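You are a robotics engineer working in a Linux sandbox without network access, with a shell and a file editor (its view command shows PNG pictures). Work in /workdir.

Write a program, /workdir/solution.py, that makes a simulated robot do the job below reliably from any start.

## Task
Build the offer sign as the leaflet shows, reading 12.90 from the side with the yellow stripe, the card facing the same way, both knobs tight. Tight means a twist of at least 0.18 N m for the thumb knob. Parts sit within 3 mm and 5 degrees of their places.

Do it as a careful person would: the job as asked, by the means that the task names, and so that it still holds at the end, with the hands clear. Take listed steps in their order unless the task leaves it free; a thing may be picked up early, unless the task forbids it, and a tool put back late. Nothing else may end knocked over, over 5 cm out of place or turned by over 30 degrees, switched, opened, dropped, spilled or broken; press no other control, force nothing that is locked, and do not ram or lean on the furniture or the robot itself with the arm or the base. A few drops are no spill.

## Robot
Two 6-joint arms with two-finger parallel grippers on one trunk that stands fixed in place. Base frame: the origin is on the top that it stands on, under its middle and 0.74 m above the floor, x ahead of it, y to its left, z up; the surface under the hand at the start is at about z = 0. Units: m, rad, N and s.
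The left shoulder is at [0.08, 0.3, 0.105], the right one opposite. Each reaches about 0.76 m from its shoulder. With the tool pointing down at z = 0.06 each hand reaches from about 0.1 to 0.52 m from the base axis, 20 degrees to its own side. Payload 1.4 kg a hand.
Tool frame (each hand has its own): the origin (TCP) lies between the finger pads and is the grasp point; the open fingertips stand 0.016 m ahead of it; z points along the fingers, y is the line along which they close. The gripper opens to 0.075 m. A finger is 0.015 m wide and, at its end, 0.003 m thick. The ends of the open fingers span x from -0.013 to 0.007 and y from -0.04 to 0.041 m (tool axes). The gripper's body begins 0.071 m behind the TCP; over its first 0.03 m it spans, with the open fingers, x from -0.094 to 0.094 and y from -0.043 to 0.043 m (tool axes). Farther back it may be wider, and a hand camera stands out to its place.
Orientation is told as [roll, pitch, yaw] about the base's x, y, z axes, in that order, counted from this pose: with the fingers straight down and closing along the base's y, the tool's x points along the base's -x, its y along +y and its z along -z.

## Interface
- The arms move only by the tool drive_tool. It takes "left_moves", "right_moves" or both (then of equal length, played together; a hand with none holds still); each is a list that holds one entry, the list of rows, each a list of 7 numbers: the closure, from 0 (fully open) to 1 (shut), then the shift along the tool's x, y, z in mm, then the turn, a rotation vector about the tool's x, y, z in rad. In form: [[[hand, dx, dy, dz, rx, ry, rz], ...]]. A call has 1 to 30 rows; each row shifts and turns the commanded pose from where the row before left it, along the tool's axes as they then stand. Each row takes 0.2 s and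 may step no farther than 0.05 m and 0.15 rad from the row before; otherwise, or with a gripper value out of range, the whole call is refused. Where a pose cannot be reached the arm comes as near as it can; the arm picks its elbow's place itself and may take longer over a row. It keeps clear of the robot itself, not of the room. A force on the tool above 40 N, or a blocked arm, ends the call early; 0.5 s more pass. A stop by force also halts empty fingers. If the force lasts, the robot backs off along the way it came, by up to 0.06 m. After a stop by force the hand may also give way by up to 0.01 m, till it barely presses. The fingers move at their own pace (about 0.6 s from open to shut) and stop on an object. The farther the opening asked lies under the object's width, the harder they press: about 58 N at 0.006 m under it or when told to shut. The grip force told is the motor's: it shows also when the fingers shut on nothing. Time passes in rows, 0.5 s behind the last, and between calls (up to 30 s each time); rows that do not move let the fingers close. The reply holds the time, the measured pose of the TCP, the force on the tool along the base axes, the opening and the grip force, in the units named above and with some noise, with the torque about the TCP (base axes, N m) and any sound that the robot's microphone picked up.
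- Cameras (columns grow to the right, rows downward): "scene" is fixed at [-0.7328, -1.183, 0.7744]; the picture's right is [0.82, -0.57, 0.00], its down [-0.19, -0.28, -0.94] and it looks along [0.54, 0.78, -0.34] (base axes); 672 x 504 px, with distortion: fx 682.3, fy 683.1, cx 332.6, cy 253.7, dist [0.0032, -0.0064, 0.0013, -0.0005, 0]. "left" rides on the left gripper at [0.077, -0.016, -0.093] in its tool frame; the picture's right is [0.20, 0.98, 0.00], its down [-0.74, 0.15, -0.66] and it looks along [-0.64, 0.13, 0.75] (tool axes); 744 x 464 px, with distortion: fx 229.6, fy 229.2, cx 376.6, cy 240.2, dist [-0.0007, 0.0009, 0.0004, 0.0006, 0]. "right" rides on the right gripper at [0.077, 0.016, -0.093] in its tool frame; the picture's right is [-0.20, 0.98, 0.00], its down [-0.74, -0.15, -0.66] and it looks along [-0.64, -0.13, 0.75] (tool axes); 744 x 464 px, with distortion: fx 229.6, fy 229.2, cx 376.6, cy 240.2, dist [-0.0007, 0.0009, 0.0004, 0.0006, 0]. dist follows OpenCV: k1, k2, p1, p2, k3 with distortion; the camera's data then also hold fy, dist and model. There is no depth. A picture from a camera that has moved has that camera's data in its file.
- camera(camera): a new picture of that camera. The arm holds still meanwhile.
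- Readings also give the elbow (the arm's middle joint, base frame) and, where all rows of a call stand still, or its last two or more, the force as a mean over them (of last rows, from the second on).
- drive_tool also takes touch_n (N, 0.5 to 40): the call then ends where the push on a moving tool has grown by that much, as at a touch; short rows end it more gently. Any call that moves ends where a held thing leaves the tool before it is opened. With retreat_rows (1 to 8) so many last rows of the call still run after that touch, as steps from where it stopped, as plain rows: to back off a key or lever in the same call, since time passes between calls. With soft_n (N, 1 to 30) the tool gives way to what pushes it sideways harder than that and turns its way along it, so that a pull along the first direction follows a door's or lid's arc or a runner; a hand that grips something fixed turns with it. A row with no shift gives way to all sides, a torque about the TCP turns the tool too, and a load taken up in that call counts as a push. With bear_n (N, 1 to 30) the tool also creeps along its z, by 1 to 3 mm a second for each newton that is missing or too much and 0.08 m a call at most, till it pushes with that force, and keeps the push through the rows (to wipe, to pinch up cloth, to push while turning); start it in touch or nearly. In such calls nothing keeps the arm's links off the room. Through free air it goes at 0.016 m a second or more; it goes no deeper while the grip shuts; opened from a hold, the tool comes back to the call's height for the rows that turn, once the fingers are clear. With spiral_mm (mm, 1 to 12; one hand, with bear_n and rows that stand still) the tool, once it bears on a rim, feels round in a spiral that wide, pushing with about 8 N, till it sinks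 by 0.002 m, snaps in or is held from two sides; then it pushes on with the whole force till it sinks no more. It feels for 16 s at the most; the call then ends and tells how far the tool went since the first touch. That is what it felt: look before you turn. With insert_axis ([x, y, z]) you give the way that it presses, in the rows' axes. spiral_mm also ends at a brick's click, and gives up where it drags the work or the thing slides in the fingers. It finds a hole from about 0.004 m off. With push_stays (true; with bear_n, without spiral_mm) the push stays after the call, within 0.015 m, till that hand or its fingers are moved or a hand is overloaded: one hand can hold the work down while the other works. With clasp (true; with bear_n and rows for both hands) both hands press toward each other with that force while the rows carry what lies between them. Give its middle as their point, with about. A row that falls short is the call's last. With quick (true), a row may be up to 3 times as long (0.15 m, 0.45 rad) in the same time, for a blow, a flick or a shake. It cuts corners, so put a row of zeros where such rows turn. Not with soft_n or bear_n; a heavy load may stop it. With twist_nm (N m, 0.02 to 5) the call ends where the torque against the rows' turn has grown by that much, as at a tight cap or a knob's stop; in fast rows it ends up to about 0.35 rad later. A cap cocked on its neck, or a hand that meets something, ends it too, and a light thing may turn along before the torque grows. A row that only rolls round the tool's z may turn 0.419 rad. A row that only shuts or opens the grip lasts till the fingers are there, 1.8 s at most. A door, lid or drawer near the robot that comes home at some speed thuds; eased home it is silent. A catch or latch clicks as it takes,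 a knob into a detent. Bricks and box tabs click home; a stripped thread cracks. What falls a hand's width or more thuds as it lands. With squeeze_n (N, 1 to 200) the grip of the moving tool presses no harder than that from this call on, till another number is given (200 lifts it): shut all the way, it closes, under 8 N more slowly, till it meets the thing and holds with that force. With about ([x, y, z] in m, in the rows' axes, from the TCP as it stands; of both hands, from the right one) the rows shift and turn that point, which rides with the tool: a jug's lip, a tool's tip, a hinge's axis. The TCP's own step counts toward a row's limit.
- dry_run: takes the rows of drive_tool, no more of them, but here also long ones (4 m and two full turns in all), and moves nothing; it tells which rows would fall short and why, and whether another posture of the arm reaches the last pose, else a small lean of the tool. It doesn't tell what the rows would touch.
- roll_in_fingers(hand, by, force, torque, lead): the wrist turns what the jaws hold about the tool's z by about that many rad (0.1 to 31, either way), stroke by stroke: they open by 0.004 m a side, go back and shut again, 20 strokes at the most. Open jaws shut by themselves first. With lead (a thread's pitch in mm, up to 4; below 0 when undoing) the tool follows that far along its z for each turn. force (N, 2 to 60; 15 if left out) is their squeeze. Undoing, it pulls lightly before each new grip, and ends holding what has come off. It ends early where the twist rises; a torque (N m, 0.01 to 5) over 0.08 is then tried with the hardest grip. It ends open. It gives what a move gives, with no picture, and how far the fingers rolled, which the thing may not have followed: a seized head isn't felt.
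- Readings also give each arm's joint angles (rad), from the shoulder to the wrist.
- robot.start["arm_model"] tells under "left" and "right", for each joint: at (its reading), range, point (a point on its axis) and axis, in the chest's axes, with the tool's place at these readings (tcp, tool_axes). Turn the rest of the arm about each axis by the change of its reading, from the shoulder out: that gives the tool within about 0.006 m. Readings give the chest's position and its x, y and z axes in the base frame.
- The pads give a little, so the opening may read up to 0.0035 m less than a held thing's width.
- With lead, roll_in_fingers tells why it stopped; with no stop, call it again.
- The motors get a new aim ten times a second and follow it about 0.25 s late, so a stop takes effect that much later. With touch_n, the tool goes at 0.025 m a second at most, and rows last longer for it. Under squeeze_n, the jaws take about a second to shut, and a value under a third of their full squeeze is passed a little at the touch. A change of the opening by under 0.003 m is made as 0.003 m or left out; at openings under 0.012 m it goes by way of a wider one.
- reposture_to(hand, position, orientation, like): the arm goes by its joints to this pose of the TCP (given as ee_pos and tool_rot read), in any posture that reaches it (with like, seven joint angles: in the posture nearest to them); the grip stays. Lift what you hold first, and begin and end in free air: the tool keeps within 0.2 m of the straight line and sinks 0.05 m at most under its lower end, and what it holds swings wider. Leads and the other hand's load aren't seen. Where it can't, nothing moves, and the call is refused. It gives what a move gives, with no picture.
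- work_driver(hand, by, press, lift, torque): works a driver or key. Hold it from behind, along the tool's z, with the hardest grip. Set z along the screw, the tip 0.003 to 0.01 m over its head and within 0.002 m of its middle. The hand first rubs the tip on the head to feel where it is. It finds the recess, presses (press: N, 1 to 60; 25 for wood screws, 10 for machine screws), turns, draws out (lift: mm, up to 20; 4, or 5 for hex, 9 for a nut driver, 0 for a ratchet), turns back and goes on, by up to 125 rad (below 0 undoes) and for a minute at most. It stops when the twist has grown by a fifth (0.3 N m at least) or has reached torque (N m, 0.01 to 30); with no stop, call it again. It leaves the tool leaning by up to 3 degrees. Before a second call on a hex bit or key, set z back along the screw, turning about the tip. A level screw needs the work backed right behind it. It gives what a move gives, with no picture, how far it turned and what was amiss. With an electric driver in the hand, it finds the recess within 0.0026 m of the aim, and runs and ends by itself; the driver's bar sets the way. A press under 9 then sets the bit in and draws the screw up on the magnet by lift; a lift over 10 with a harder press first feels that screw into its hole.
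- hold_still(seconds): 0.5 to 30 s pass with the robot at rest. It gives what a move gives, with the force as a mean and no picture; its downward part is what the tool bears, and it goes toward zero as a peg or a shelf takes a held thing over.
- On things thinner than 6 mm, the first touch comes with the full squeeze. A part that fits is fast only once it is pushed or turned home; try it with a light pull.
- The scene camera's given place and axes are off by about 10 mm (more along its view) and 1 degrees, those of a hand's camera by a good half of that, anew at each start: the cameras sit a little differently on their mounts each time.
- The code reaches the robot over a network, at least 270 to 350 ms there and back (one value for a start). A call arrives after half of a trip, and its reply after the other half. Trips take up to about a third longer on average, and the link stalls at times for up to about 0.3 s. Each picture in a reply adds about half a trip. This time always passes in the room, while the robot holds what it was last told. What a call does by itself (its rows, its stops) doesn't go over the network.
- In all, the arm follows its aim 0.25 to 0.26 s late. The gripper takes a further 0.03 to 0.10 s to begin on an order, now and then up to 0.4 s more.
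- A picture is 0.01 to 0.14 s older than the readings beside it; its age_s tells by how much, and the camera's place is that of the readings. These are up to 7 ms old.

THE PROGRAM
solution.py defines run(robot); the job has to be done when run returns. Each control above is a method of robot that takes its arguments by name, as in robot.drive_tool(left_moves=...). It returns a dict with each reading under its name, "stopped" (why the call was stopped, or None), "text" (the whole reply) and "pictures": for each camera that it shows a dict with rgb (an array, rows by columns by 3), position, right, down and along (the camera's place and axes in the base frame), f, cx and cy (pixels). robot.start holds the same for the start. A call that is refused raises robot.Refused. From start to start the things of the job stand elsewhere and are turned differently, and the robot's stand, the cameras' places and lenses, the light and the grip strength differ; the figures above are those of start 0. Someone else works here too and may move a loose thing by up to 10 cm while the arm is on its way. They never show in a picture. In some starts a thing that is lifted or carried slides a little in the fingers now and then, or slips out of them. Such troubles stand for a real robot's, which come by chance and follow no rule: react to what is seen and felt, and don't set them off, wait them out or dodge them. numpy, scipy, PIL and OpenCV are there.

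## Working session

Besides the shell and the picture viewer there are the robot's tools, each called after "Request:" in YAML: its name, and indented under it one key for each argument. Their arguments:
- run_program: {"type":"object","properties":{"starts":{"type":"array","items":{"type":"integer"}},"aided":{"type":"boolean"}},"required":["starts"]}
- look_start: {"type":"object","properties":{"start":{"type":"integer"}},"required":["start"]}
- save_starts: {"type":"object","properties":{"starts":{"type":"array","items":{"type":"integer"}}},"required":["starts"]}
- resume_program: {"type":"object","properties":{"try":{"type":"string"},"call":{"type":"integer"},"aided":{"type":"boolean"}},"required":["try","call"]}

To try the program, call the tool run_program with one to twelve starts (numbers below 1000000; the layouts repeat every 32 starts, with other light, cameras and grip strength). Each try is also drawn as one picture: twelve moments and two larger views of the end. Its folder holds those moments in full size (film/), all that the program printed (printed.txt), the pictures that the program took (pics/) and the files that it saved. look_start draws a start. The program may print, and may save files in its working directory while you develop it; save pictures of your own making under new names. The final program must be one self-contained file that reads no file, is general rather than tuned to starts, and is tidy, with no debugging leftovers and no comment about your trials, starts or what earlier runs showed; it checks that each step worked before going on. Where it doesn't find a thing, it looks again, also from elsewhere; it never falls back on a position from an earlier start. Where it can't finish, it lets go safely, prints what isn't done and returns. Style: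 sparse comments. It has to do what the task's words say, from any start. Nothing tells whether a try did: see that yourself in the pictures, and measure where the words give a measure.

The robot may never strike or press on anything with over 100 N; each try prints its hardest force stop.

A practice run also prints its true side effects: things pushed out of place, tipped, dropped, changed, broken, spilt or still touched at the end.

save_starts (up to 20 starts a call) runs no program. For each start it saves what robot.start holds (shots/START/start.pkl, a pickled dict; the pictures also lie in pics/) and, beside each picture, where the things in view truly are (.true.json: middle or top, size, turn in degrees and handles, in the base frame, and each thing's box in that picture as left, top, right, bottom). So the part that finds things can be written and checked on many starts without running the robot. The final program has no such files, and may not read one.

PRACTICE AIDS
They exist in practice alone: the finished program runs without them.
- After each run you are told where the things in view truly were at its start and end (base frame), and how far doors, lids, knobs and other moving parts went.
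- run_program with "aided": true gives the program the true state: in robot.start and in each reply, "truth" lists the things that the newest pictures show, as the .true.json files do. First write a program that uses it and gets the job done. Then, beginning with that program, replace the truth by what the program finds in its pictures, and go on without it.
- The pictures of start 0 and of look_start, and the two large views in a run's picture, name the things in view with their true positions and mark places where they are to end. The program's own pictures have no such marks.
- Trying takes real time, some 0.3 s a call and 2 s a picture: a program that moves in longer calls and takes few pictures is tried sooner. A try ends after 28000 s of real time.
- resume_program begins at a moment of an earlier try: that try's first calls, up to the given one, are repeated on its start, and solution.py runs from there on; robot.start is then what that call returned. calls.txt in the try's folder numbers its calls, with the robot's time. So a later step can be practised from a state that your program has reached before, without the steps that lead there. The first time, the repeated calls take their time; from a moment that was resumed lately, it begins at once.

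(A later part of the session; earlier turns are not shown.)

```bash
cd /workdir && cat dev/common.py dev/r_all.py dev/both.py; cat dev/a5.py
```

```text
import pickle, time, io, os, sys, traceback
NAMES={'sign base':'base','post holder':'holder','sign post':'post','offer card':'card','thumb knob':'knob','offer sign leaflet':'leaflet'}
def tname(n): return NAMES.get(n,'tile' if n.endswith('tile') else n)
class Rec:
    """counts calls, keeps the truth"""
    def __init__(self, robot):
        self._r=robot; self.start=robot.start; self.Refused=robot.Refused; self.n=0; self.log=[]; self.truth={}; self.last=robot.start
        self._t(robot.start)
    def _t(self,r):
        for t in r.get('truth') or []:
            for k in [k for k,o in self.truth.items() if k[0]==t['name'] and (t['name'] not in('sign post','thumb knob') or np.linalg.norm(np.subtract(o['centre'],t['centre']))<0.02)]: del self.truth[k]
            self.truth[(t['name'],tuple(t['centre']))]=t
        if r.get('truth') is not None: self.now=r['truth']
    def __getattr__(self,n):
        f=getattr(self._r,n)
        def g(**kw):
            try: r=f(**kw)
            except self.Refused as e:
                print('REFUSED',n,e);raise
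            self.n+=1;self._t(r)
            if r.get('clock',0)>LIMIT[0]: LIMIT[0]+=300;raise RuntimeError('dev time limit')
            if n!='camera': self.last=r
            if r.get('stopped'): print('STOP',self.n,r['stopped'])
            odd=[l for l in r.get('text','').split('\n') if any(w in l for w in('reach','sound','hear','short','clear of'))]
            if odd: say('ODD',self.n,odd)
            return r
        return g
def shapes():
    out={k:v for k,v in globals().items() if isinstance(v,Shape)};out.update({'T'+k:v for k,v in TILES.items()});return out
class Pk(pickle.Pickler):
    def persistent_id(self,o):
        if isinstance(o,Shape): return ('shape',[k for k,v in shapes().items() if v is o][0])
        if isinstance(o,Rec): return ('robot',0)
        if isinstance(o,type) and globals().get(o.__name__) is o and o.__module__==Shape.__module__: return ('cls',o.__name__)
        return None
class Upk(pickle.Unpickler):
    robot=None
    def persistent_load(self,p): return shapes()[p[1]] if p[0]=='shape' else globals()[p[1]] if p[0]=='cls' else self.robot
def dump(job,name,keep=None):
    j=copy.copy(job);j.pools={}
    def slim(p):
        p=copy.copy(p)
        for k in('colours','free','window'): p.__dict__.pop(k,None)
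        return p
    j.pictures=[slim(p) for p in (job.pictures if keep is None else job.pictures[-keep:])];j.windows={a:slim(p) for a,p in job.windows.items()}
    j.truth=list(job.drive.robot.truth.values());j.call=job.drive.robot.n
    with open(name,'wb') as f: Pk(f).dump(j)
def restore(name,robot=None):
    u=Upk(open(name,'rb'));u.robot=robot;j=u.load();j.pools={a:posture_pool(a) for a in j.arms}
    if robot is not None: robot.n=j.call;j.drive.take(robot.start)
    return j
def tpose(t): return frame(t['centre'],rot(2,np.radians(t['yaw'])))
def same(x,t):
    n=tname(t['name'])
    return x.name==n or n=='tile' and len(x.name)==6 and x.name[:5]=='tile '
def compare(job,truth):
    tb=[t for t in truth if t['name']=='sign base'][0];G=tpose(tb)@inv(job.base.T);out=[]
    for t in truth:
        c=[x for x in job.things if same(x,t)]
        if not c: continue
        c=[x for x in c if x.T is not None]
        if not c: out.append((t['name'],None));continue
        x=min(c,key=lambda x:norm(pos(G@x.pose())-t['centre']));P=G@x.pose()
        out.append((t['name'],(pos(P)-t['centre'])/MM,np.degrees(wrap(yaw_of(P)-np.radians(t['yaw']))),x))
    return out
def faults(job,truth):
    bad=[]
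    for n,e,*r in compare(job,truth):
        if e is None or norm(e)>(4 if 'leaf' not in n else 45): bad.append((n,None if e is None else np.round(e).tolist()))
        elif tname(n)=='tile' and len(r[1].name)==6 and MARK[n.split()[1]] in PRICE and (r[1].name[-1]!=MARK[n.split()[1]] or abs(r[0])>12): bad.append((n,r[1].name,round(r[0])))
        elif tname(n)=='card' and abs(r[0])>12: bad.append((n,round(r[0])))
    return bad
LIMIT=[4000];LOOKS=[];JOB=[None];TILT=[0];LOG=[None]
def say(*a):
    if LOG[0] is None: LOG[0]=open('log.txt','w')
    print(*a,file=LOG[0],flush=True)
def r1(v,k=1000): return np.round(np.asarray(v,float)*k,1).tolist()
def truth_of(job,thing):
    """true pose (yaw only) in the belief's frame, from the newest reply that listed it"""
    rob=job.drive.robot;tr=list(rob.truth.values());tb=[t for t in tr if t['name']=='sign base']
    if not tb: return None
    G=job.base.T@inv(tpose(tb[0]));P=thing.pose()
    c=[t for t in getattr(rob,'now',[]) if same(thing,t)]
    if not c: return None
    t=min(c,key=lambda t:norm(pos(G@tpose(t))-pos(P)));T=G@tpose(t);TILT[0]=t.get('tilt')
    return T if norm(pos(T)-pos(P))<0.05 else None
def note(what,val,thing):
    job=JOB[0]
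    if job is None: return print(what,val)
    s='%4d %s %s'%(job.drive.robot.n,what,np.round(val,4) if val is not None else None)
    if thing is not None and thing.T is not None:
        B=inv(job.base.T);P=B@thing.pose();T=truth_of(job,thing)
        s+=' %s bel %s tilt %s yaw %.1f'%(thing.name,r1(pos(P)+[0,0,.018]),r1(P[:2,2]),np.degrees(yaw_of(P)))
        if T is not None: s+=' err %s %.1f t%s'%(r1(pos(P)-pos(B@T)),np.degrees(wrap(yaw_of(P)-yaw_of(B@T),QUARTER)),TILT[0])
        if T is not None and thing.arm: s+=' hand %s'%r1(apply(inv(thing.arm.tool()),pos(T)))
    if what=='both': LOOKS.append((job.drive.robot.n,truth_of(job,thing),TILT[0]));pickle.dump(LOOKS,open('truths.pkl','wb'))
    say(s)
def resume(path,robot,cls):
    robot=Rec(robot);job=restore(path,robot);job.__class__=cls;JOB[0]=job
    for t in job.truth: robot.truth[(t['name'],tuple(t['centre']))]=t
    return robot,job
def fix_gauge(job):
    job.correct(np.eye(len(job.cov))[job.base.slots],1e10*np.eye(6),np.zeros(6))
MARK=dict(one='1',two='2',nine='9',zero='0',three='3',six='6',point='.')
def true_tiles(job):
    tr=list(job.drive.robot.truth.values());G=job.base.T@inv(tpose([t for t in tr if t['name']=='sign base'][0]));out={}
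    for t in tr:
        if tname(t['name'])=='tile':
            m=MARK[t['name'].split()[1]];T=G@tpose(t);x=min(job.tiles,key=lambda x:norm(pos(x.T)-pos(T)));x.shape=TILES[m];job.put(x,T);out[m]=x
    return out
def install(job,thing,seats):
    for _ in range(4):
        plan=job.plan(thing,seats);arm,seat=plan.arm,plan.seat;t=seat.poses()[-1]@plan.grasp
        say('PLAN',thing.name,arm.name,round(plan.cost,2),'w',plan.width,'final',seat.final,'tilt',int(np.degrees(np.arccos(-t[2,2]))*np.sign(t[2,0]+1e-9)),r1(apply(plan.grasp,TIP)))
        job.fetch(thing,plan)
        if seat.final:
            job.hover(arm,seat);job.lower(arm,seat);job.release(arm,seat.bearer.T@seat.local);note('watched',job.look(job.other(arm))[thing],thing);return
        job.go(arm,arm.solve(seat.poses()[0]@inv(thing.T)));note('over',job.look(arm)[thing],thing)
        job.drive.line(arm,shifted(seat.poses()[-1],-0.002*EZ)@inv(thing.T),push=0);note('set',None,thing)
        job.release(arm,seat.poses()[-1]);job.put(thing,seat.poses()[-1]);note('again',job.look(arm)[thing],thing)
def keep(job,arm,thing):
    """state before a look with both cameras, for offline tests"""
    if JOB[0] is None or not hasattr(job.drive.robot,'n'): return
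    j=copy.copy(job);j.pools={};j.pictures=[];j.windows={};j.call=job.drive.robot.n;j.truth=list(job.drive.robot.truth.values());j.focus=arm,thing
    with open('looks.pkl','ab') as f: Pk(f).dump(j)
def drive_steps(job,robot,first=0):
    t0=time.process_time();steps=job.steps()
    try:
        for k,(name,step) in enumerate(steps):
            if k<first: continue
            say('=====',name,'call',robot.n,'cpu',round(time.process_time()-t0),'clock',robot.last.get('clock'))
            step();dump(job,'s%d.pkl'%k,None if k==0 else 3)
            if k==0: print('BAD',faults(job,list(robot.truth.values())))
        print('DONE')
    except Exception as e:
        print('FAILED in',name,repr(e));say(traceback.format_exc());dump(job,'fail.pkl')
    try: job.clear_hands()
    except Exception as e: print('clear',repr(e));say(traceback.format_exc())
    import resource
    print('cpu',round(time.process_time()-t0),'calls',robot.n,'rss',resource.getrusage(0).ru_maxrss//1024)
def run(robot):
    robot=Rec(robot);job=JOB[0]=Builder(robot);drive_steps(job,robot)
# python dev/both.py run call [zoom]: the belief after a look with both cameras, drawn on its pictures
from off import *
def replay(run,call):
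    L=looks(run);c=max(x for x in L if x<call);j=L[c];arm,t=j.focus;names=pic_names(run);ps=[]
    for a,n in ((j.other(arm),names[c+1]),(arm,names[c+2])):
        s=json.load(open(f'/workdir/runs/{run}/pics/{n}.json'));s['rgb']=cv2.imread(f'/workdir/runs/{run}/pics/{n}.png')[...,::-1].copy()
        a.read_pose(camera_told(s)@j.drive.tool_from_camera[a]);ps.append(Picture(a,j.arms,s))
    return j,arm,t,ps
if __name__=='__main__':
    ims=[]
    for call in sys.argv[2:]:
        j,arm,t,ps=replay(sys.argv[1],int(call))
        for p in ps: print({x.name:round(float(s),2) for x,s in j.take_in(p,skip=[t]).items() if s is not None})
        print([(x.name,r1(pos(inv(j.base.T)@x.T)+[0,0,.018]),r1((inv(j.base.T)@x.T)[:2,2])) for x in j.posts])
        for p in ps[:1]:
            im=draw(p,[(x.shape,x.pose()) for x in j.known() if x is not j.leaflet],2,j.boxes([x for x in j.things]));ims.append(im)
    sheet(ims,1)
from off import *
rows=[]
for d in sorted(glob.glob('/workdir/runs/0[23]*')):
    if not os.path.exists(d+'/s5.pkl'): continue
    try: j=Upk(open(d+'/s5.pkl','rb')).load()
    except Exception as e: continue
    tb=[t for t in j.truth if t['name']=='sign base'][0];B=inv(tpose(tb))
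    tx={MARK[t['name'].split()[1]]:pos(B@tpose(t)) for t in j.truth if tname(t['name'])=='tile'}
    r=[pos(B@tpose(t)) for t in j.truth if t['name']=='tile rail'][0]
    x=np.array([tx[m][0]-TILE_PLACES[m] for m in PRICE])*1000
    if abs(x).max()>8: continue
    log=open(d+'/log.txt').read();w=sum('wiggled' in l and 'tile 0' in l for l in log.split('\n'))
    rows.append((x[:4].mean(),d[14:],np.round(x,1),r1(r[:2]),w,tb['centre'],tb['yaw']))
for r in sorted(rows,key=lambda r:r[0]): print('%.1f'%r[0],*r[1:])
```

```bash
cd /workdir && grep -v ODD runs/035_start188/log.txt | awk '/===== the top rail/,/===== the knobs/' | cut -c1-170 | head -90
```

```text
===== the top rail call 655 cpu 98 clock 1380.7
 655 plan [1.2064 1.     1.     0.    ] top rail bel [-148.7, 320.8, 5.3] tilt [0.9, 1.4] yaw 47.4 err [-0.7, 0.8, -0.7] 0.4 t0
 662 check [0.9615 0.918 ] top rail bel [-148.7, 320.8, 5.3] tilt [0.9, 1.3] yaw 47.4 err [-0.7, 0.8, -0.7] 0.4 t0
 664 check [0.9385 1.    ] top rail bel [-148.7, 320.8, 5.3] tilt [1.0, 1.3] yaw 47.4 err [-0.7, 0.8, -0.7] 0.4 t0
 666 at None top rail bel [-148.7, 320.8, 5.3] tilt [1.0, 1.3] yaw 47.4 err [-0.7, 0.8, -0.7] 0.4 t0
 669 residual [ 0.001  -0.0014  0.0005]
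 669 residual [ 0.001  -0.0014  0.0005]
 670 gap 0.0234
 672 lifted None top rail bel [-146.4, 319.2, 26.2] tilt [-1.2, 6.9] yaw 47.3 err [0.6, 1.2, 1.2] -0.7 t1 hand [-54.0, -0.3, 70.0]
 674 watch 2.9082
 678 both [0.7938 0.9756] top rail bel [-2.8, 1.8, 218.6] tilt [20.0, 11.1] yaw 1.4 err [1.2, 0.8, 0.6] 0.4 t1 hand [-53.1, 0.4, 70.1]
 681 both [0.7917 0.9231] top rail bel [1.1, 2.1, 199.3] tilt [0.6, -4.3] yaw 0.7 err [1.1, 1.1, -0.7] 0.7 t1 hand [-53.5, 0.8, 69.4]
 689 both [0.7835 0.9706] top rail bel [0.2, 0.7, 197.0] tilt [1.7, 1.8] yaw 0.4 err [1.2, 1.7, -1.0] 1.4 t1 hand [-53.6, 0.8, 69.1]
 692 both [0.8061 0.9118] top rail bel [0.7, -0.6, 196.9] tilt [0.6, 5.8] yaw 0.2 err [1.7, 2.4, -1.1] 1.2 t1 hand [-53.1, 0.4, 68.9]
 695 both [0.7041 0.9091] top rail bel [0.6, -0.5, 197.0] tilt [0.5, 1.0] yaw 0.0 err [1.6, 2.5, -1.0] 1.0 t1 hand [-53.1, 0.5, 69.2]
 696 down 0.015 0.0035 top rail bel [1.5, -0.6, 186.5] tilt [-10.4, -6.9] yaw -0.3 err [0.5, 3.4, -0.5] 1.7 t2 hand [-53.6, -0.3, 70.4]
 697  wiggled 0.0032 top rail bel [3.6, -0.9, 186.2] tilt [-10.9, -0.3] yaw -0.6 err [0.6, 3.1, -0.8] 1.4 t2 hand [-53.7, -0.1, 70.1]
 698  wiggled 0.0024 top rail bel [0.5, 2.1, 185.4] tilt [-15.7, -7.0] yaw -0.7 err [-0.5, 5.1, -1.6] 1.3 t2 hand [-55.2, -2.0, 70.4]
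 699 down 0.000 0.0143 top rail bel [5.1, 1.1, 182.3] tilt [-42.5, -25.7] yaw -0.7 err [0.1, 4.1, -1.7] 1.3 t4 hand [-54.8, -1.0, 69.9]
 700  wiggled 0.0164 top rail bel [2.5, 0.7, 184.4] tilt [-24.3, -7.9] yaw -0.4 err [0.5, 4.7, -1.6] 1.6 t3 hand [-54.4, -1.6, 69.7]
 701  wiggled 0.0171 top rail bel [0.9, -0.1, 185.1] tilt [-16.8, -13.9] yaw -0.2 err [-0.1, 4.9, -0.9] 1.8 t2 hand [-54.3, -1.8, 70.6]
 702  wiggled 0.0174 top rail bel [0.1, -0.6, 185.4] tilt [-15.8, -10.2] yaw -0.4 err [1.1, 3.4, -1.6] 1.6 t2 hand [-54.0, -0.3, 69.2]
 702 trouble: the top rail does not go in None top rail bel [0.1, -0.6, 185.4] tilt [-15.8, -10.2] yaw -0.4 err [1.1, 3.4, -1.6] 1.6 t2 hand [-54.0, -0.3, 69.2]
 705 both [0.8021 0.8636] top rail bel [-0.2, -1.3, 193.1] tilt [-7.3, 4.3] yaw -0.4 err [0.8, 2.7, -1.9] 1.6 t2 hand [-53.0, 0.6, 69.6]
 709 watch 2.9066
 713 both [0.9072 0.875 ] top rail bel [0.0, -0.5, 223.1] tilt [-7.5, 2.9] yaw 0.0 err [0.0, 2.5, -0.9] 1.0 t1 hand [-53.7, 0.4, 70.1]
 716 both [0.8    0.9744] top rail bel [-0.9, -2.2, 197.4] tilt [0.2, -0.6] yaw -0.7 err [0.1, 2.8, -1.6] 1.3 t1 hand [-53.8, -0.0, 69.7]
 724 both [0.8542 0.8824] top rail bel [0.9, -0.4, 197.2] tilt [0.0, -0.2] yaw -0.1 err [0.9, 2.6, -1.8] 0.9 t1 hand [-53.7, 0.3, 69.4]
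 727 both [0.8144 0.9   ] top rail bel [0.8, -0.4, 196.8] tilt [-0.8, 1.7] yaw -0.1 err [0.8, 2.6, -1.2] 0.9 t1 hand [-53.2, 0.3, 70.0]
 731 both [0.7708 0.9   ] top rail bel [0.7, -0.4, 196.7] tilt [-0.9, 3.1] yaw -0.1 err [0.7, 2.6, -1.3] 0.9 t1 hand [-53.4, 0.3, 70.1]
 738 down 0.015 0.0028 top rail bel [1.4, 0.5, 185.8] tilt [-5.7, -5.9] yaw -0.2 err [0.4, 2.5, -2.2] 0.8 t2 hand [-54.2, 0.5, 69.7]
 739 down 0.000 0.014 top rail bel [5.2, 4.6, 182.0] tilt [-41.4, -38.8] yaw -0.3 err [0.2, 3.6, -2.0] 1.7 t4 hand [-54.3, -0.6, 69.9]
 740  wiggled 0.0157 top rail bel [0.9, -2.2, 183.7] tilt [-17.5, -11.1] yaw -0.4 err [-0.1, 3.8, -2.3] 1.6 t2 hand [-54.7, -0.9, 70.0]
 741  wiggled 0.0166 top rail bel [0.6, -2.4, 184.6] tilt [-10.1, -2.5] yaw -0.3 err [-0.4, 3.6, -2.4] 1.7 t2 hand [-54.9, -0.6, 70.2]
 742  wiggled 0.0167 top rail bel [-1.2, -1.4, 184.7] tilt [-10.4, -1.0] yaw -0.2 err [-0.2, 2.6, -2.3] 0.8 t2 hand [-54.6, 0.3, 70.1]
 742 trouble: the top rail does not go in None top rail bel [-1.2, -1.4, 184.7] tilt [-10.4, -1.0] yaw -0.2 err [-0.2, 2.6, -2.3] 0.8 t2 hand [-54.6, 0.3, 70.1]
 745 both [0.8105 0.8511] top rail bel [-1.4, -3.0, 198.6] tilt [-16.4, 7.3] yaw -0.7 err [0.6, 1.0, -0.4] 0.3 t2 hand [-53.3, 0.9, 69.8]
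 748 watch 2.9077
 752 both [0.9082 0.8667] top rail bel [0.2, -1.4, 222.2] tilt [-2.7, 0.2] yaw 0.1 err [0.2, 1.6, -0.8] 1.1 t1 hand [-53.7, 0.7, 69.7]
 755 both [0.8247 0.9706] top rail bel [1.2, -0.0, 197.7] tilt [1.0, -0.9] yaw 0.1 err [0.2, 2.0, -1.3] 1.1 t1 hand [-54.1, 0.6, 69.8]
 762 both [0.8438 0.8824] top rail bel [0.3, -0.9, 197.5] tilt [-3.2, 5.3] yaw -0.1 err [0.3, 2.1, -1.5] 0.9 t1 hand [-54.2, 0.4, 69.7]
 768 both [0.8229 0.9706] top rail bel [-0.0, -0.1, 197.0] tilt [0.9, 3.8] yaw 0.1 err [-0.0, 1.9, -1.0] 1.1 t1 hand [-53.9, 0.7, 70.4]
 769 down 0.015 0.0032 top rail bel [0.9, 0.5, 186.2] tilt [-4.5, -7.1] yaw 0.0 err [0.9, 2.5, -1.8] 1.0 t2 hand [-53.8, 0.2, 69.2]
 770  wiggled 0.003 top rail bel [0.9, -0.0, 186.0] tilt [-7.9, 0.4] yaw -0.3 err [-0.1, 4.0, -1.0] 1.7 t2 hand [-54.0, -1.3, 70.5]
 771 down 0.000 0.0144 top rail bel [5.3, 2.6, 182.4] tilt [-40.7, -33.4] yaw -0.4 err [0.3, 2.6, -1.6] 1.6 t4 hand [-54.2, 0.1, 69.7]
 772  wiggled 0.0161 top rail bel [1.2, -0.9, 184.1] tilt [-22.0, -11.8] yaw -0.5 err [0.2, 3.1, -1.9] 1.5 t3 hand [-54.5, -0.4, 69.7]
 773  wiggled 0.017 top rail bel [-0.6, -0.3, 185.0] tilt [-13.2, -6.4] yaw -0.1 err [0.4, 2.7, -2.0] 0.9 t2 hand [-54.3, -0.0, 69.4]
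 774  wiggled 0.0166 top rail bel [0.0, -0.4, 184.6] tilt [-13.2, -5.4] yaw 0.0 err [0.0, 2.6, -2.4] 1.0 t2 hand [-54.9, 0.0, 69.4]
 774 trouble: the top rail does not go in None top rail bel [0.0, -0.4, 184.6] tilt [-13.2, -5.4] yaw 0.0 err [0.0, 2.6, -2.4] 1.0 t2 hand [-54.9, 0.0, 69.4]
 777 both [0.8351 0.9231] top rail bel [0.3, -1.0, 197.1] tilt [-11.5, 10.1] yaw 0.1 err [0.3, 3.0, -1.9] 1.1 t2 hand [-54.3, -0.1, 70.0]
 780 watch 2.9009
 784 both [0.8958 0.6977] top rail bel [-1.0, 0.0, 222.1] tilt [-4.8, 5.9] yaw 0.0 err [0.0, 2.0, -0.9] 1.0 t1 hand [-54.1, 0.7, 70.3]
 787 both [0.7872 0.9487] top rail bel [-0.2, 1.3, 196.9] tilt [3.3, -0.4] yaw 0.2 err [0.8, 2.3, -1.1] 1.2 t1 hand [-53.2, 0.5, 69.9]
 791 both [0.8404 0.9211] top rail bel [0.3, -0.3, 196.8] tilt [0.7, 3.2] yaw -0.0 err [0.3, 2.7, -1.2] 1.0 t1 hand [-53.8, 0.0, 70.4]
 792 down 0.015 0.0031 top rail bel [0.7, 2.3, 186.1] tilt [-5.7, -8.2] yaw 0.1 err [-0.3, 4.3, -1.9] 1.1 t2 hand [-54.7, -1.5, 70.3]
 793  wiggled 0.0029 top rail bel [2.4, -0.6, 185.9] tilt [-9.4, -3.1] yaw -0.1 err [0.4, 3.4, -1.1] 1.9 t2 hand [-53.7, -0.6, 70.5]
 794 down 0.000 0.014 top rail bel [5.2, 4.2, 182.0] tilt [-39.3, -42.4] yaw -0.5 err [0.2, 3.2, -2.0] 1.5 t5 hand [-54.7, -0.3, 69.9]
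 795  wiggled 0.0161 top rail bel [0.2, -0.3, 184.0] tilt [-21.4, -11.7] yaw -0.2 err [0.2, 3.7, -2.0] 1.8 t3 hand [-54.5, -0.9, 70.0]
 796  wiggled 0.0163 top rail bel [0.3, -2.7, 184.3] tilt [-16.3, -9.2] yaw -0.5 err [0.3, 2.3, -1.7] 1.5 t2 hand [-54.2, 0.4, 70.0]
 797  wiggled 0.0165 top rail bel [3.4, -1.2, 184.5] tilt [-18.3, -6.9] yaw -0.5 err [0.4, 2.8, -1.5] 1.5 t2 hand [-54.0, -0.0, 70.1]
 797 trouble: the top rail does not go in None top rail bel [3.4, -1.2, 184.5] tilt [-18.3, -6.9] yaw -0.5 err [0.4, 2.8, -1.5] 1.5 t2 hand [-54.0, -0.0, 70.1]
 800 both [0.8191 0.8462] top rail bel [4.5, -0.2, 196.7] tilt [-23.2, 4.4] yaw -0.4 err [0.5, 2.8, -1.3] 1.6 t3 hand [-54.0, 0.0, 69.8]
 804 watch 2.4605
 808 both [0.5851 0.9149] top rail bel [-96.9, -96.1, 39.6] tilt [-25.6, -15.4] yaw 1.1 err [0.1, 0.9, -0.4] 0.1 t3 hand [-54.0, 0.6, 69.3]
 813 check [1.    0.875] top rail bel [-98.2, -95.8, 6.0] tilt [0.4, 0.0] yaw 1.6 err [-0.2, -0.8, -0.0] -0.4 t0
 813 plan [ 0.7372 -1.      1.      0.    ] top rail bel [-98.2, -95.8, 6.0] tilt [0.4, 0.0] yaw 1.6 err [-0.2, -0.8, -0.0] -0.4 t0
 821 check [1.     0.7755] top rail bel [-98.6, -95.8, 6.0] tilt [0.2, 0.1] yaw 1.6 err [-0.6, -0.8, 0.0] -0.4 t0
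 823 check [0.9444 0.7667] top rail bel [-97.9, -95.7, 5.9] tilt [0.7, 0.3] yaw 1.7 err [0.1, -0.7, -0.1] -0.3 t0
 825 at None top rail bel [-97.6, -95.7, 5.9] tilt [1.4, 0.2] yaw 1.6 err [0.4, -0.7, -0.1] -0.4 t0
 828 residual [ 0.0029 -0.0003  0.0014]
 831 residual [0.0026 0.001  0.0019]
 832 gap 0.023
 834 lifted None top rail bel [-98.9, -95.4, 30.9] tilt [10.8, -3.3] yaw 1.9 err [-0.9, -0.4, 1.9] -0.1 t0 hand [-7.1, -0.4, 24.6]
 836 watch 2.9076
 840 both [0.6952 0.8929] top rail bel [0.3, -0.9, 220.9] tilt [-5.8, 0.0] yaw 0.5 err [0.3, 0.1, 0.9] 0.5 t0 hand [-7.4, 0.1, 25.9]
 843 both [0.7551 0.9464] top rail bel [-0.4, -0.1, 195.6] tilt [-4.0, -0.9] yaw 0.4 err [-0.4, -0.1, 0.6] 0.4 t0 hand [-7.0, -0.2, 25.5]
 851 both [0.7732 0.8929] top rail bel [0.2, 0.7, 197.4] tilt [2.4, -1.7] yaw -0.1 err [0.2, 0.7, 0.4] -0.1 t0 hand [-7.4, 0.5, 25.8]
 854 both [0.7732 0.9286] top rail bel [0.7, 0.1, 197.0] tilt [0.5, 1.4] yaw -0.1 err [-0.3, 0.1, 0.0] -0.1 t0 hand [-7.3, -0.2, 25.2]
 855 down 0.015 -0.0001 top rail bel [-0.6, 0.2, 182.9] tilt [3.3, -3.2] yaw -0.0 err [-0.6, 0.2, -0.1] -0.0 t1 hand [-7.1, -0.0, 24.9]
 856 down 0.000 0.0002 top rail bel [-0.4, 0.3, 168.2] tilt [7.1, -6.7] yaw -0.0 err [-0.4, 0.3, -0.8] -0.0 t1 hand [-7.8, -0.0, 24.5]
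 860 both [0.8265 0.8889] top rail bel [-0.3, -0.0, 167.9] tilt [3.6, -0.0] yaw 0.1 err [-0.3, -0.0, -0.1] 0.1 t0
===== the knobs call 860 cpu 115 clock 1810.9
```

```bash
cd /workdir && cat src/h_plan.py src/i_drive.py
```

```text
# ---------------------------------------------------------------- keeping clear

# The walls and the neighbouring kit, and what is assumed until the table has been looked over,
# all in the frame of the sign's base.
SURROUNDINGS = [block((-2, 2), (0.48, 1.5), (-0.1, 1)), block((-2, -0.87), (-1, 1), (-0.1, 1)),
                block((0.585, 1.6), (-0.08, 0.5), (-0.1, 0.08)), block((0.75, 1.6), (0.2, 0.5), (-0.1, 0.27))]
UNSEEN = [block((-0.8, 0.8), (-0.12, 0.5), (-0.1, 0.165)), block((-0.3, 0.8), (0.26, 0.5), (-0.1, 0.26))]
SHOULDERS = [block((0.01, 0.11), (y - 0.05, y + 0.05), (0.03, 0.16)) for y in (0.3, -0.3)]
# The robot may refuse to bring these balls together.
HAND_BULK = np.array([[-0.028, 0, -0.052, 0.09], [0.075, -0.028, -0.12, 0.03]])
ARM_FEET = grid([0.035], [0.3, -0.3], [0.03], [0.1])
LEVERS = np.array([0.4, 0.4, 0.35, 0.22, 0.2, 0.13])
LOW_THINGS = block((-1, 1), (-1, 1), (-0.1, 0.045))
ROOMY = 0.035
PARK = np.array([1.0, -0.45, 1.4, 1.3, 0, 0])


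def mirrored(arm, q):
    """A posture of the left arm, as this arm takes it."""
    return q * [arm.side, 1, 1, 1, arm.side, arm.side]


def gaps_to_boxes(centres, radii, boxes):
    """How far each ball stays from all boxes, up to ROOMY."""
    points, radii = centres.reshape(-1, 3), np.broadcast_to(radii, centres.shape[:-1]).ravel()
    order, gaps = np.argsort(points[:, 2] - radii), np.full(len(points), ROOMY)
    points, radii = points[order], radii[order]
    lowest, reach = points[:, 2] - radii - ROOMY, radii.max() + ROOMY
    low, high = points.min(0) - reach, points.max(0) + reach
    for T, half in boxes:
        extent = abs(axes(T)) @ half
        if (pos(T) + extent > low).all() and (pos(T) - extent < high).all():
            n = np.searchsorted(lowest, T[2, 3] + extent[2])
            outside = abs((points[:n] - pos(T)) @ axes(T)) - half
            depth = np.minimum(np.maximum(np.maximum(outside[:, 0], outside[:, 1]), outside[:, 2]), 0)
            gaps[:n] = np.minimum(gaps[:n], norm(np.maximum(outside, 0)) + depth - radii[:n])
    return gaps[np.argsort(order)].reshape(centres.shape[:-1])


def gaps_to_balls(centres, radii, others, other_radii):
    square = ((centres ** 2).sum(-1)[..., None] + (others ** 2).sum(-1)[..., None, :]
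              - 2 * centres @ others.swapaxes(-1, -2))
    return (np.sqrt(np.maximum(square, 0)) - other_radii).min(-1) - radii


def gap_to_feet(arm, q):
    bulk = apply(arm.tool(q), HAND_BULK[:, :3] * [1, arm.side, 1])
    return gaps_to_balls(bulk, HAND_BULK[:, 3], ARM_FEET[:, :3], ARM_FEET[:, 3]).min(1)


def posture_pool(arm):
    """Random postures in which the hand is ahead of the robot and points downward, and the arm leans on its shoulder."""
    pool = []
    for q in RNG.uniform([-2, -0.9, 0.5, -1.2, -1.3, -1.95], [2, 1.6, 2.7, 1.47, 1.3, 1.95], (25, 10000, 6)):
        tool = shifted(chain(q)[2], arm.home)
        q = q[(tool[:, 2, 3] > 0.06) & (tool[:, 2, 3] < 0.42) & (tool[:, 2, 2] < -0.2) & (tool[:, 0, 3] > 0)]
        pool.append(q[weight_torque(q)[:, 1] > 0.5])
    return np.vstack(pool)[:25000]


class Planner(Sight):
    """Works out postures and paths that keep the arms clear of everything known."""

    def __init__(self):
        super().__init__()
        self.base = self.add("base", BASE)
        self.unseen = UNSEEN
        self.pools = {arm: posture_pool(arm) for arm in self.arms}
        self.windows = {}

    def other(self, arm):
        return self.arms[arm is self.arms[0]]

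    def obstacles(self, skip=()):
        if self.base.T is None:
            return list(FIXTURES)
        return self.boxes(skip) + SHOULDERS + [(self.base.T @ T, half) for T, half in SURROUNDINGS + self.unseen]

    def gaps(self, arm, q, gap, groups, load=None, working=False, alone=False):
        """For each posture the gaps to groups of boxes, the table, the arm itself, the arms' feet and the other arm.

        load is a carried thing's points in the tool's frame. At work the fingers' gaps count
        for more than they are. Alone, the other arm is taken to be parked.
        """
        if not len(q):
            return np.zeros((0, len(groups) + 4))
        if len(q) > 400:
            gap = np.broadcast_to(gap, len(q))
            return np.vstack([self.gaps(arm, q[k], gap[k], groups, load, working, alone)
                              for k in np.array_split(np.arange(len(q)), len(q) // 300 + 1)])
        centres, radii = arm.balls(q, gap)
        fingers = 2 * len(FINGER)
        radii = radii + np.r_[np.zeros(fingers + len(PALM)), np.full(LIMB_BALLS, 0.006)]
        upper, upper_radii = centres[:, -LIMB_BALLS:][:, :4], radii[-LIMB_BALLS:][:4]
        hand = np.arange(len(radii) - LIMB_BALLS)
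        if load is not None:
            centres = np.concatenate([apply(arm.tool(q), load), centres], 1)
            radii, hand = np.r_[np.zeros(len(load)), radii], np.arange(len(hand) + len(load))
        rest = np.r_[hand, len(hand) + np.arange(2, LIMB_BALLS)]
        deft = working * (rest < fingers)
        columns = [(gaps_to_boxes(centres[:, rest], radii[rest], boxes) * (1 + 1.2 * deft)).min(1) for boxes in groups]
        columns += [((centres[:, rest, 2] - radii[rest]) * (1 + 5 * deft)).min(1),
                    gaps_to_balls(centres[:, hand[::3]], radii[hand[::3]], upper, upper_radii).min(1),
                    0.02 + gap_to_feet(arm, q) / 3 if working else gap_to_feet(arm, q),
                    self.gap_to_arm(self.other(arm), centres, radii, alone)]
        return np.stack(columns, 1)

    def gap_to_arm(self, arm, centres, radii, parked):
        balls, sizes = arm.balls(mirrored(arm, PARK) if parked else arm.q, arm.gap)
        near = ((centres > balls.min(0) - 0.14) & (centres < balls.max(0) + 0.14)).all(-1).any(1)
        gaps, kept = np.full(len(centres), ROOMY), np.r_[0:2 * len(FINGER):4, 2 * len(FINGER):len(sizes)]
        balls, sizes = balls[kept], sizes[kept]
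        if arm.held and not parked:
            carried = apply(arm.tool(), self.load_of(arm))[::2]
            balls, sizes = np.vstack([balls, carried]), np.r_[sizes, np.zeros(len(carried))]
        gaps[near] = gaps_to_balls(centres[near], radii, balls, sizes).min(1) - 0.015
        return gaps

    def clearance(self, arm, q, gap, boxes, load=None, working=False, alone=False):
        return self.gaps(arm, q, gap, [boxes], load, working, alone).min(1)

    def load_of(self, arm):
        return apply(arm.held.T, arm.held.shape.rim) if arm.held else None

    def route(self, arm, goal):
        """Corners of a joint path from the arm's posture to goal, found by growing a tree from either end."""
        boxes, load, ends = self.obstacles([arm.held]), self.load_of(arm), np.array([arm.goal, goal])
        levers = LEVERS + (0 if load is None else norm(load).max() / 2)
        gaps = partial(self.gaps, arm, gap=max(arm.gap, FULL_GAP * (1 - arm.closure)), load=load)
        if not within_limits(goal, 0):
            raise Trouble(f"out of the {arm.name} arm's reach")
        if gaps(ends, groups=[[LOW_THINGS]])[:, 0].min() > 0.014:
            boxes.append(LOW_THINGS)
        # Near an end the way may be as narrow as it is there, but only toward what makes it narrow.
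        kinds = [3, 1] @ np.digitize(gaps(ends, groups=[[box] for box in boxes])[:, :len(boxes)], [0.012, 0.028])
        groups = [list(itertools.compress(boxes, kinds == kind)) for kind in set(kinds)]
        room = gaps(ends, groups=groups)

        def lengths(a, b):
            return norm((a[:, None] - b) * levers)

        def free_share(a, b):
            counts = (norm((b - a) * levers) / 0.012).astype(int) + 2
            which = np.repeat(np.arange(len(b)), counts)
            t = np.concatenate([np.arange(1, count + 1) / count for count in counts])
            q = b[which] + (1 - t[:, None]) * (a - b)[which]
            needed = np.minimum((room + 0.15 * lengths(q, ends)[..., None]).min(1) - 0.002, margin)
            blocked = (gaps(q, groups=groups) < needed).any(1)
            shares = np.ones(len(b))
            np.minimum.at(shares, which[blocked], (t - 1 / counts[which])[blocked])
            return shares

        def straightened(path):
            path, corners = np.array(path), []
            while len(path) > 1:
                path = path[1 + max(np.flatnonzero(free_share(path[0], path[1:]) == 1), default=0):]
                corners.append(path[0])
            return corners

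        trees = [[[end]] for end in ends]
        for attempt in range(200):
            margin, side = np.interp(attempt, [8, 70], [0.028, 0.012]), attempt % 2
            nodes, others = (np.array([path[-1] for path in trees[k]]) for k in (side, 1 - side))
            apart = lengths(nodes[-30:], others)
            k = apart.min(1).argsort()[:6]
            pairs = np.c_[k + len(nodes) - len(apart), apart.argmin(1)[k]]
            for a, b in pairs[free_share(nodes[pairs[:, 0]], others[pairs[:, 1]]) == 1][:1]:
                return straightened((trees[side][a] + trees[1 - side][b][::-1])[::1 - 2 * side])
            origins = nodes[RNG.integers(len(nodes), size=24)]
            tools, steps = arm.tool(origins[:8]), RNG.uniform(0, 0.08, (2, 8, 1))
            targets = np.vstack([arm.solve(shifted(tools, steps[0] * EZ - steps[1] * tools[:, :3, 2])),
                                 origins[8:] + 0.35 * RNG.normal(size=(16, 6)), RNG.choice(self.pools[arm], 6),
                                 mirrored(arm, PARK)])
            targets = targets[within_limits(targets)]
            apart = lengths(targets, nodes)
            parents = apart.argmin(1)
            steps = (targets - nodes[parents]) * np.minimum(0.15 / (apart.min(1) + 1e-6), 1)[:, None]
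            shares = free_share(nodes[parents], nodes[parents] + steps)
            trees[side] += [trees[side][k] + [nodes[k] + share * step]
                            for k, share, step in zip(parents, shares, steps) if share > 0.3]
        raise Trouble(f"no free way for the {arm.name} arm")

    def viewpoint(self, arm, points, merit, skip=(), taboo=()):
        """The posture from which the arm's camera sees points best, and its worth; taboo are further boxes.

        merit turns what shows (postures by points) and the rays from the points to the camera into a worth.
        """
        pool, picture = RNG.permutation(self.pools[arm])[:2500000 // len(points)], self.windows[arm]

        def view(q):
            cameras = arm.tool(q) @ arm.lens()
            shown = picture.lookup(picture.window, picture.pixels(apply(inv(cameras), points)))
            return shown, pos(cameras)[:, None] - points, q

        def worth(shown, rays, q):
            return merit(shown, rays, q) - 0.06 * norm((q - arm.goal) * LEVERS)

        pool = pool[np.argsort(-np.concatenate([worth(*view(q)) for q in np.array_split(pool, 16)]))]
        boxes, load, free = self.obstacles([arm.held]) + list(taboo), self.load_of(arm), []
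        for q in np.array_split(pool[:3000], 15):
            if len(free) < 60:
                free += list(q[self.clearance(arm, q, FULL_GAP, boxes, load) > 0.03])
        if not free:
            return arm.goal, -np.inf
        shown, rays, q = view(np.array(free[:80]))
        boxes, other = self.boxes([*skip, arm.held]), self.other(arm)
        own, sizes = arm.balls(q, FULL_GAP)
        for row, eye, centres in zip(shown, rays[:, 0] + points[0], own):
            balls = np.vstack([np.c_[centres, sizes][-LIMB_BALLS:], np.column_stack(other.balls(other.q, other.gap))])
            row *= ~(behind(eye, points, boxes, 0.001) | behind_balls(eye, points, balls))
        worths = worth(shown, rays, q)
        return q[worths.argmax()], worths.max()
# ---------------------------------------------------------------- driving

def rows_through(q):
    poses = chain(q)[2]
    steps = inv(poses[:-1]) @ poses[1:]
    return np.c_[pos(steps) / MM, log_rot(axes(steps))]


class Driver:
    """Sends joint paths as rows, leading each joint by the lag that its friction causes."""

    def __init__(self, robot, arms):
        self.robot, self.arms, self.reply = robot, arms, None
        self.take(robot.hold_still(seconds=1.5))
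        self.tool_from_camera = {arm: inv(camera_told(robot.camera(camera=arm.name)["pictures"][arm.name]))
                                 @ pose_told(self.reply, arm.name) for arm in arms}

    def take(self, reply):
        self.reply = reply
        for arm in self.arms:
            arm.read(reply)
        return reply

    def picture(self, arm):
        shot = self.robot.camera(camera=arm.name)["pictures"][arm.name]
        arm.read_pose(camera_told(shot) @ self.tool_from_camera[arm])
        return Picture(arm, self.arms, shot)

    def anchor(self, arm, aim):
        """Rows only add to the commanded pose, and one that falls short offsets it; this sets it outright."""
        for q in (aim, arm.q):
            T = shifted(chain(q)[2], arm.home)
            like = np.insert(q * [-arm.side, 1, 1, 1, arm.side, arm.side] + [0, 0, 0, 0, np.pi / 2, 0], 2, 0)
            angles = Rotation.from_matrix(axes(T) @ DOWN).as_euler("xyz")
            with suppress(self.robot.Refused):
                self.take(self.robot.reposture_to(hand=arm.name, position=pos(T).tolist(),
                                                  orientation=angles.tolist(), like=like.tolist()))
                break
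        arm.aim, arm.goal, arm.lean = q.copy(), arm.q.copy(), np.zeros(6)

    def send(self, arm, aims, rest=2, **options):
        path = [arm.aim]
        for aim in np.clip([*aims] + [aims[-1]] * rest, LOW + 0.004, HIGH - 0.004):
            for count in itertools.count(1):
                rows = rows_through(np.linspace(path[-1], aim, count + 1))
                if norm(rows[:, :3]).max() < 49 and norm(rows[:, 3:]).max() < 0.148:
                    break
            path += list(np.linspace(path[-1], aim, count + 1)[1:])
        path, later = np.array(path[:31]), path[31:]
        rows = np.c_[np.full(len(path) - 1, arm.closure), rows_through(path)].round(9)
        self.command(arm, moves=[rows.tolist()], **options)
        arm.aim = path[-1]
        if "out of reach" in self.reply["text"]:
            self.anchor(arm, arm.q)
        if later:
            self.send(arm, later, 0, **options)

    def command(self, arm, moves, **options):
        try:
            stopped = self.take(self.robot.drive_tool(**{arm.name + "_moves": moves}, **options))["stopped"]
        except self.robot.Refused as refusal:
            stopped = refusal
        if stopped or arm.has_lost():
            self.anchor(arm, arm.q)
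            raise Astray(arm.held) if arm.has_lost() else Trouble(f"the {arm.name} arm stopped: {stopped}")

    def allows(self, arm, q):
        """Whether the robot's guard against touching its own body lets an arm take a posture."""
        rows = np.c_[np.zeros(12), rows_through(np.linspace(arm.aim, q, 13))].round(9)
        with suppress(self.robot.Refused):
            text = self.robot.dry_run(**{arm.name + "_moves": [rows.tolist()]})["text"]
            return not ("robot's body" in text and "no clear posture" in text)
        return True

    def follow(self, arm, goals, push=None, rest=2, **options):
        """Take the joints through goals. With push, a lead for their aims, the hand is meant to touch."""
        aims, start, end = [], arm.q, goals[-1]
        busy = abs(np.array(goals) - start).max(0) > 0.0015
        for goal in goals:
            step = goal - arm.goal
            arm.lean = busy * np.where(abs(step) > 1e-4, np.sign(step), arm.lean)
            arm.way = np.clip(arm.way + busy * step / 0.002, -1, 1)
            aims.append(self.neutral(arm, goal) + arm.lean * arm.lag)
            arm.goal = goal
        self.send(arm, np.array(aims) + (0 if push is None else push), rest, **options)
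        beyond = chain(arm.q)[2][2, 3] < chain(end)[2][2, 3]
        if push is None or beyond and not np.any(push):
            miss = np.clip(end - arm.q, -0.012, 0.012) * abs(arm.lean) * (abs(arm.q - start) > 0.002)
            arm.bias = np.clip(arm.bias + 0.4 * miss, -0.02, 0.02)
            arm.lag = np.clip(arm.lag + 0.25 * miss * arm.lean, 0.5 * FRICTION_LAG, 1.8 * FRICTION_LAG)
        arm.goal = arm.q.copy()

    def travel(self, arm, corners):
        if abs(corners[-1] - arm.q).max() > 0.5:
            self.anchor(arm, arm.q)
        goals, last = [], arm.goal
        for corner in corners:
            poses = chain(np.linspace(last, corner, 9))[2]
            steps = between(poses[:-1], poses[1:])
            count = 3 + int(8 * max(norm(steps[:, :3]).max() / 0.04, norm(steps[:, 3:]).max() / 0.13))
            pace = np.minimum(np.minimum(np.arange(count), np.arange(count)[::-1]) * 0.45 + 0.25, 1)
            goals += list(last + (corner - last) * (pace.cumsum() / pace.sum())[:, None])
            last = corner
        self.follow(arm, goals)

    def rise(self, arm):
        """Straight up from wherever the hand is, pitching it only as far as the wrist needs."""
        T = chain(arm.q)[2]
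        pitches = exp_rot(np.arange(0, 1.2, 0.03)[:, None] * -chain(arm.q)[1][1])
        goals = []
        for lift in np.arange(0.02, max(0.245 - T[2, 3], 0.03), 0.02):
            q = joint_angles(frame(pos(T) + lift * EZ, pitches @ axes(T)))
            goals += list(q[within_limits(q)][:1])
        self.anchor(arm, goals[0] if goals else arm.q)
        if goals:
            self.follow(arm, goals)

    def reach(self, arm, poses):
        """Joint goals that take the tool through poses."""
        way = np.clip(arm.way + (arm.solve(poses[-1], arm.way) - arm.q) / 0.002, -1, 1)
        goals = arm.solve(np.array(poses), way)
        if not within_limits(goals, -0.01).all():
            raise Trouble(f"out of the {arm.name} arm's reach")
        return goals

    def line(self, arm, T, pace=0.004, push=None, **options):
        """Straight to T, at so many metres a row."""
        start = arm.tool()
        step = between(start, T)
        count = int(max(norm(step[:3]), norm(step[3:]) / 8) / pace) + 2
        self.follow(arm, self.reach(arm, nudged(start, step * np.linspace(0, 1, count + 1)[1:, None])), push, **options)

    def lead(self, arm, q, force, point):
        """How far the aims must lead for the hand to push with force at a point of the tool's frame."""
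        return arm.jacobian(q).T @ np.r_[force, np.cross(apply(arm.tool(q), point), force)] / STIFFNESS

    def neutral(self, arm, q):
        """The aim that would hold the arm at q if its joints had no friction."""
        return q + arm.bias + (self.lead(arm, q, arm.held.shape.weight * EZ, pos(arm.held.T)) if arm.held else 0)

    def settle(self, arm, T, points, tolerance, tries=6):
        """Jog sticking joints with short pulses till points of the tool lie as they would at T."""
        extra = np.full(6, 0.005)
        for _ in range(tries):
            if norm(apply(arm.tool(), points) - apply(T, points)).max() < tolerance:
                return True
            goal, start = self.reach(arm, [T])[0], arm.q
            way = np.sign(goal - start) * (abs(goal - start) > [0.001, 0.001, 0.001, 0.0015, 0.0015, 0.002])
            self.send(arm, self.neutral(arm, goal) + np.outer([1, 0], way * (arm.lag + extra)), rest=1)
            share = (arm.q - start) * way / np.maximum(abs(goal - start), 1e-4)
            extra += abs(way) * np.select([share < 0.3, share > 1.6], [0.003, -0.003], 0)
            arm.way = np.clip(arm.way + (arm.q - start) / 0.002, -1, 1)
            arm.goal, arm.lean = arm.q.copy(), np.zeros(6)
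        return False

    def grip(self, arm, gap, squeeze=200):
        arm.closure, arm.lean = float(np.clip(1 - gap / FULL_GAP, 0, 1)), np.zeros(6)
        self.send(arm, [self.neutral(arm, arm.q)], rest=4 if gap else 8, squeeze_n=squeeze)
        arm.goal = arm.q.copy()
```

```bash
cd /workdir && export OMP_NUM_THREADS=1 && cat dev/off.py && cat > dev/both2.py <<'E'
from both import *
ims=[]
for call in sys.argv[2:]:
    j,arm,t,ps=replay(sys.argv[1],int(call))
    for p in ps: print({x.name:round(float(s),2) for x,s in j.take_in(p,skip=[t]).items() if s is not None})
    print([r1(pos(inv(j.base.T)@p.pose())) for p in ps])
    for p in ps:
        im=draw(p,[(x.shape,x.pose()) for x in j.known() if x is not j.leaflet],2,j.boxes([x for x in j.things]));ims.append(im)
sheet(ims,1)
E
cd dev && python both2.py 035_start188 695
```

```text
import sys;sys.path.insert(0,'/workdir/tools');sys.path.insert(0,'/workdir/dev')
import build;build.load(['/workdir/dev/common.py'])
from sol import *
import sol,pickle,time,glob
from mont import mont
def draw(p,items,k=1,boxes=[],flip=True):
    im=cv2.resize(np.ascontiguousarray(p.rgb[...,::-1].astype(np.uint8)),None,fx=k,fy=k,interpolation=cv2.INTER_CUBIC)
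    for shape,T in items:
        o=Outline(p,shape,T,boxes)
        if not len(o.points): continue
        u,n,J=o.project(T);d,w=o.nearest_edges(u,n,2)
        for ui,di,wi in zip(u,d,w):
            x,y=np.round((ui+.5)*k-.5).astype(int);c=(255,0,0) if wi==0 else (0,255,0) if abs(di)<.8 else (255,0,255)
            if k>1: cv2.circle(im,(int(x),int(y)),1,c,-1)
            else: im[y:y+2,x:x+2]=c
    return im[::-1,::-1].copy() if flip else im
def cmap(p):
    pal=np.array([(255,0,0),(255,255,255),(0,0,255),(0,255,255),(0,255,0),(0,100,200),(0,0,0)],np.float32)
    return (np.clip(np.moveaxis(p.colours,0,-1).astype(np.float32).clip(0,40)/40@pal,0,255)*(.3+.7*p.free[...,None])).astype(np.uint8)[::-1,::-1].copy()
def crop(p,point,size=60,k=5,items=[],gamma=1):
    u=p.pixels(apply(inv(p.pose()),point));im=draw(p,items,k,flip=False)
    im=cv2.getRectSubPix(im,(size*k,size*k),tuple(((u+.5)*k).tolist()))[::-1,::-1].copy()
    return (255*(im/255.)**gamma).astype(np.uint8)
def latest(s,name='survey.pkl'): return sorted(glob.glob(f'/workdir/runs/*_start{s}/{name}'))[-1]
def lines(p,items,k,point,size):
    """zoomed crop with thin model edges"""
    u0=p.pixels(apply(inv(p.pose()),point));M=np.array([[k,0,size*k/2-k*u0[0]],[0,k,size*k/2-k*u0[1]]])
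    im=cv2.warpAffine(np.ascontiguousarray(p.rgb[...,::-1]),M,(size*k,size*k),flags=cv2.INTER_CUBIC)
    for shape,T in items:
        o=Outline(p,shape,T,[])
        if len(o.points):
            for u in o.project(T)[0]: cv2.circle(im,tuple(np.round((M@np.r_[u,1])*4).astype(int).tolist()),5,(0,255,0) if shape is not BASE else (255,0,255),-1,cv2.LINE_AA,2)
    return im[::-1,::-1].copy()
def sheet(ims,n,name='a'):
    ims=list(ims)
    while len(ims)%n: ims.append(ims[0]*0)
    cv2.imwrite(f'/workdir/view/{name}.png',np.vstack([np.hstack(ims[k:k+n]) for k in range(0,len(ims),n)]))
SH={'base':BASE,'holder':HOLDER,'card':CARD,'post':POST,'knob':KNOB,'tile rail':TILE_RAIL,'card rail':CARD_RAIL,'top rail':TOP_RAIL,'leaflet':LEAFLET}
def true_items(job):
    G=job.base.T@inv(tpose([t for t in job.truth if t['name']=='sign base'][0]));out=[]
    for t in job.truth:
        n=tname(t['name']);T=G@tpose(t)
        if n=='tile': out.append((TILES[MARK[t['name'].split()[1]]],T))
        elif n=='leaflet': out.append((LEAFLET,T@frame((0,-0.0295,0),LEAFLET_LEAN)))
        elif n in SH: out.append((SH[n],T))
    return out
sol.Dev=sol.Reader
import json
def load_pic(job,d,n,gap=0.075):
    arm=job.arms[n.endswith('right')];s=json.load(open(f'/workdir/runs/{d}/pics/{n}.json'));s['rgb']=cv2.imread(f'/workdir/runs/{d}/pics/{n}.png')[...,::-1].copy()
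    arm.q=joint_angles(shifted(camera_told(s)@job.drive.tool_from_camera[arm],-arm.home));arm.gap=gap;arm.way=np.zeros(6)
    return Picture(arm,job.arms,s)
import os
def pic_names(d):
    """call number -> picture name"""
    calls=[int(l.split()[0]) for l in open(f'/workdir/runs/{d}/calls.txt') if l.split() and l.split()[0].isdigit() and l.split()[-1]=='camera']
    pics=sorted([f[:-4] for f in os.listdir(f'/workdir/runs/{d}/pics') if f.endswith('png') and not f.startswith('000')],key=lambda f:int(f.split('_')[0]))
    return dict(zip(calls,pics[-len(calls):]))
def raw(d,call): 
    return cv2.imread(f'/workdir/runs/{d}/pics/{pic_names(d)[call]}.png')[::-1,::-1].copy()
def looks(run):
    f=open(f'/workdir/runs/{run}/looks.pkl','rb');out={}
    while True:
        try: j=Upk(f).load()
        except EOFError: return out
        out[j.call]=j
def tightest(j,arm,tool,gap,skip,n=3):
    q=arm.solve(tool[None]);c,r=arm.balls(q,gap);out=[]
    for t in j.known():
        if t in skip: continue
        g=gaps_to_boxes(c,r,t.boxes())[0];k=g.argmin()
        if g[k]<.02: out.append((round(g[k]*1000,1),t.name,r1(apply(inv(tool),c[0,k])),round(r[k]*1000,1)))
    return sorted(out)[:n]
{'leaflet': 0.62, 'card': 0.72, 'post': 0.37, 'card rail': 0.52}
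{'base': 1.0, 'holder': 1.0, 'leaflet': 0.62, 'post': 0.77, 'card rail': 0.84}
[[97.2, -154.1, 280.9], [-208.1, -11.1, 197.5]]
```

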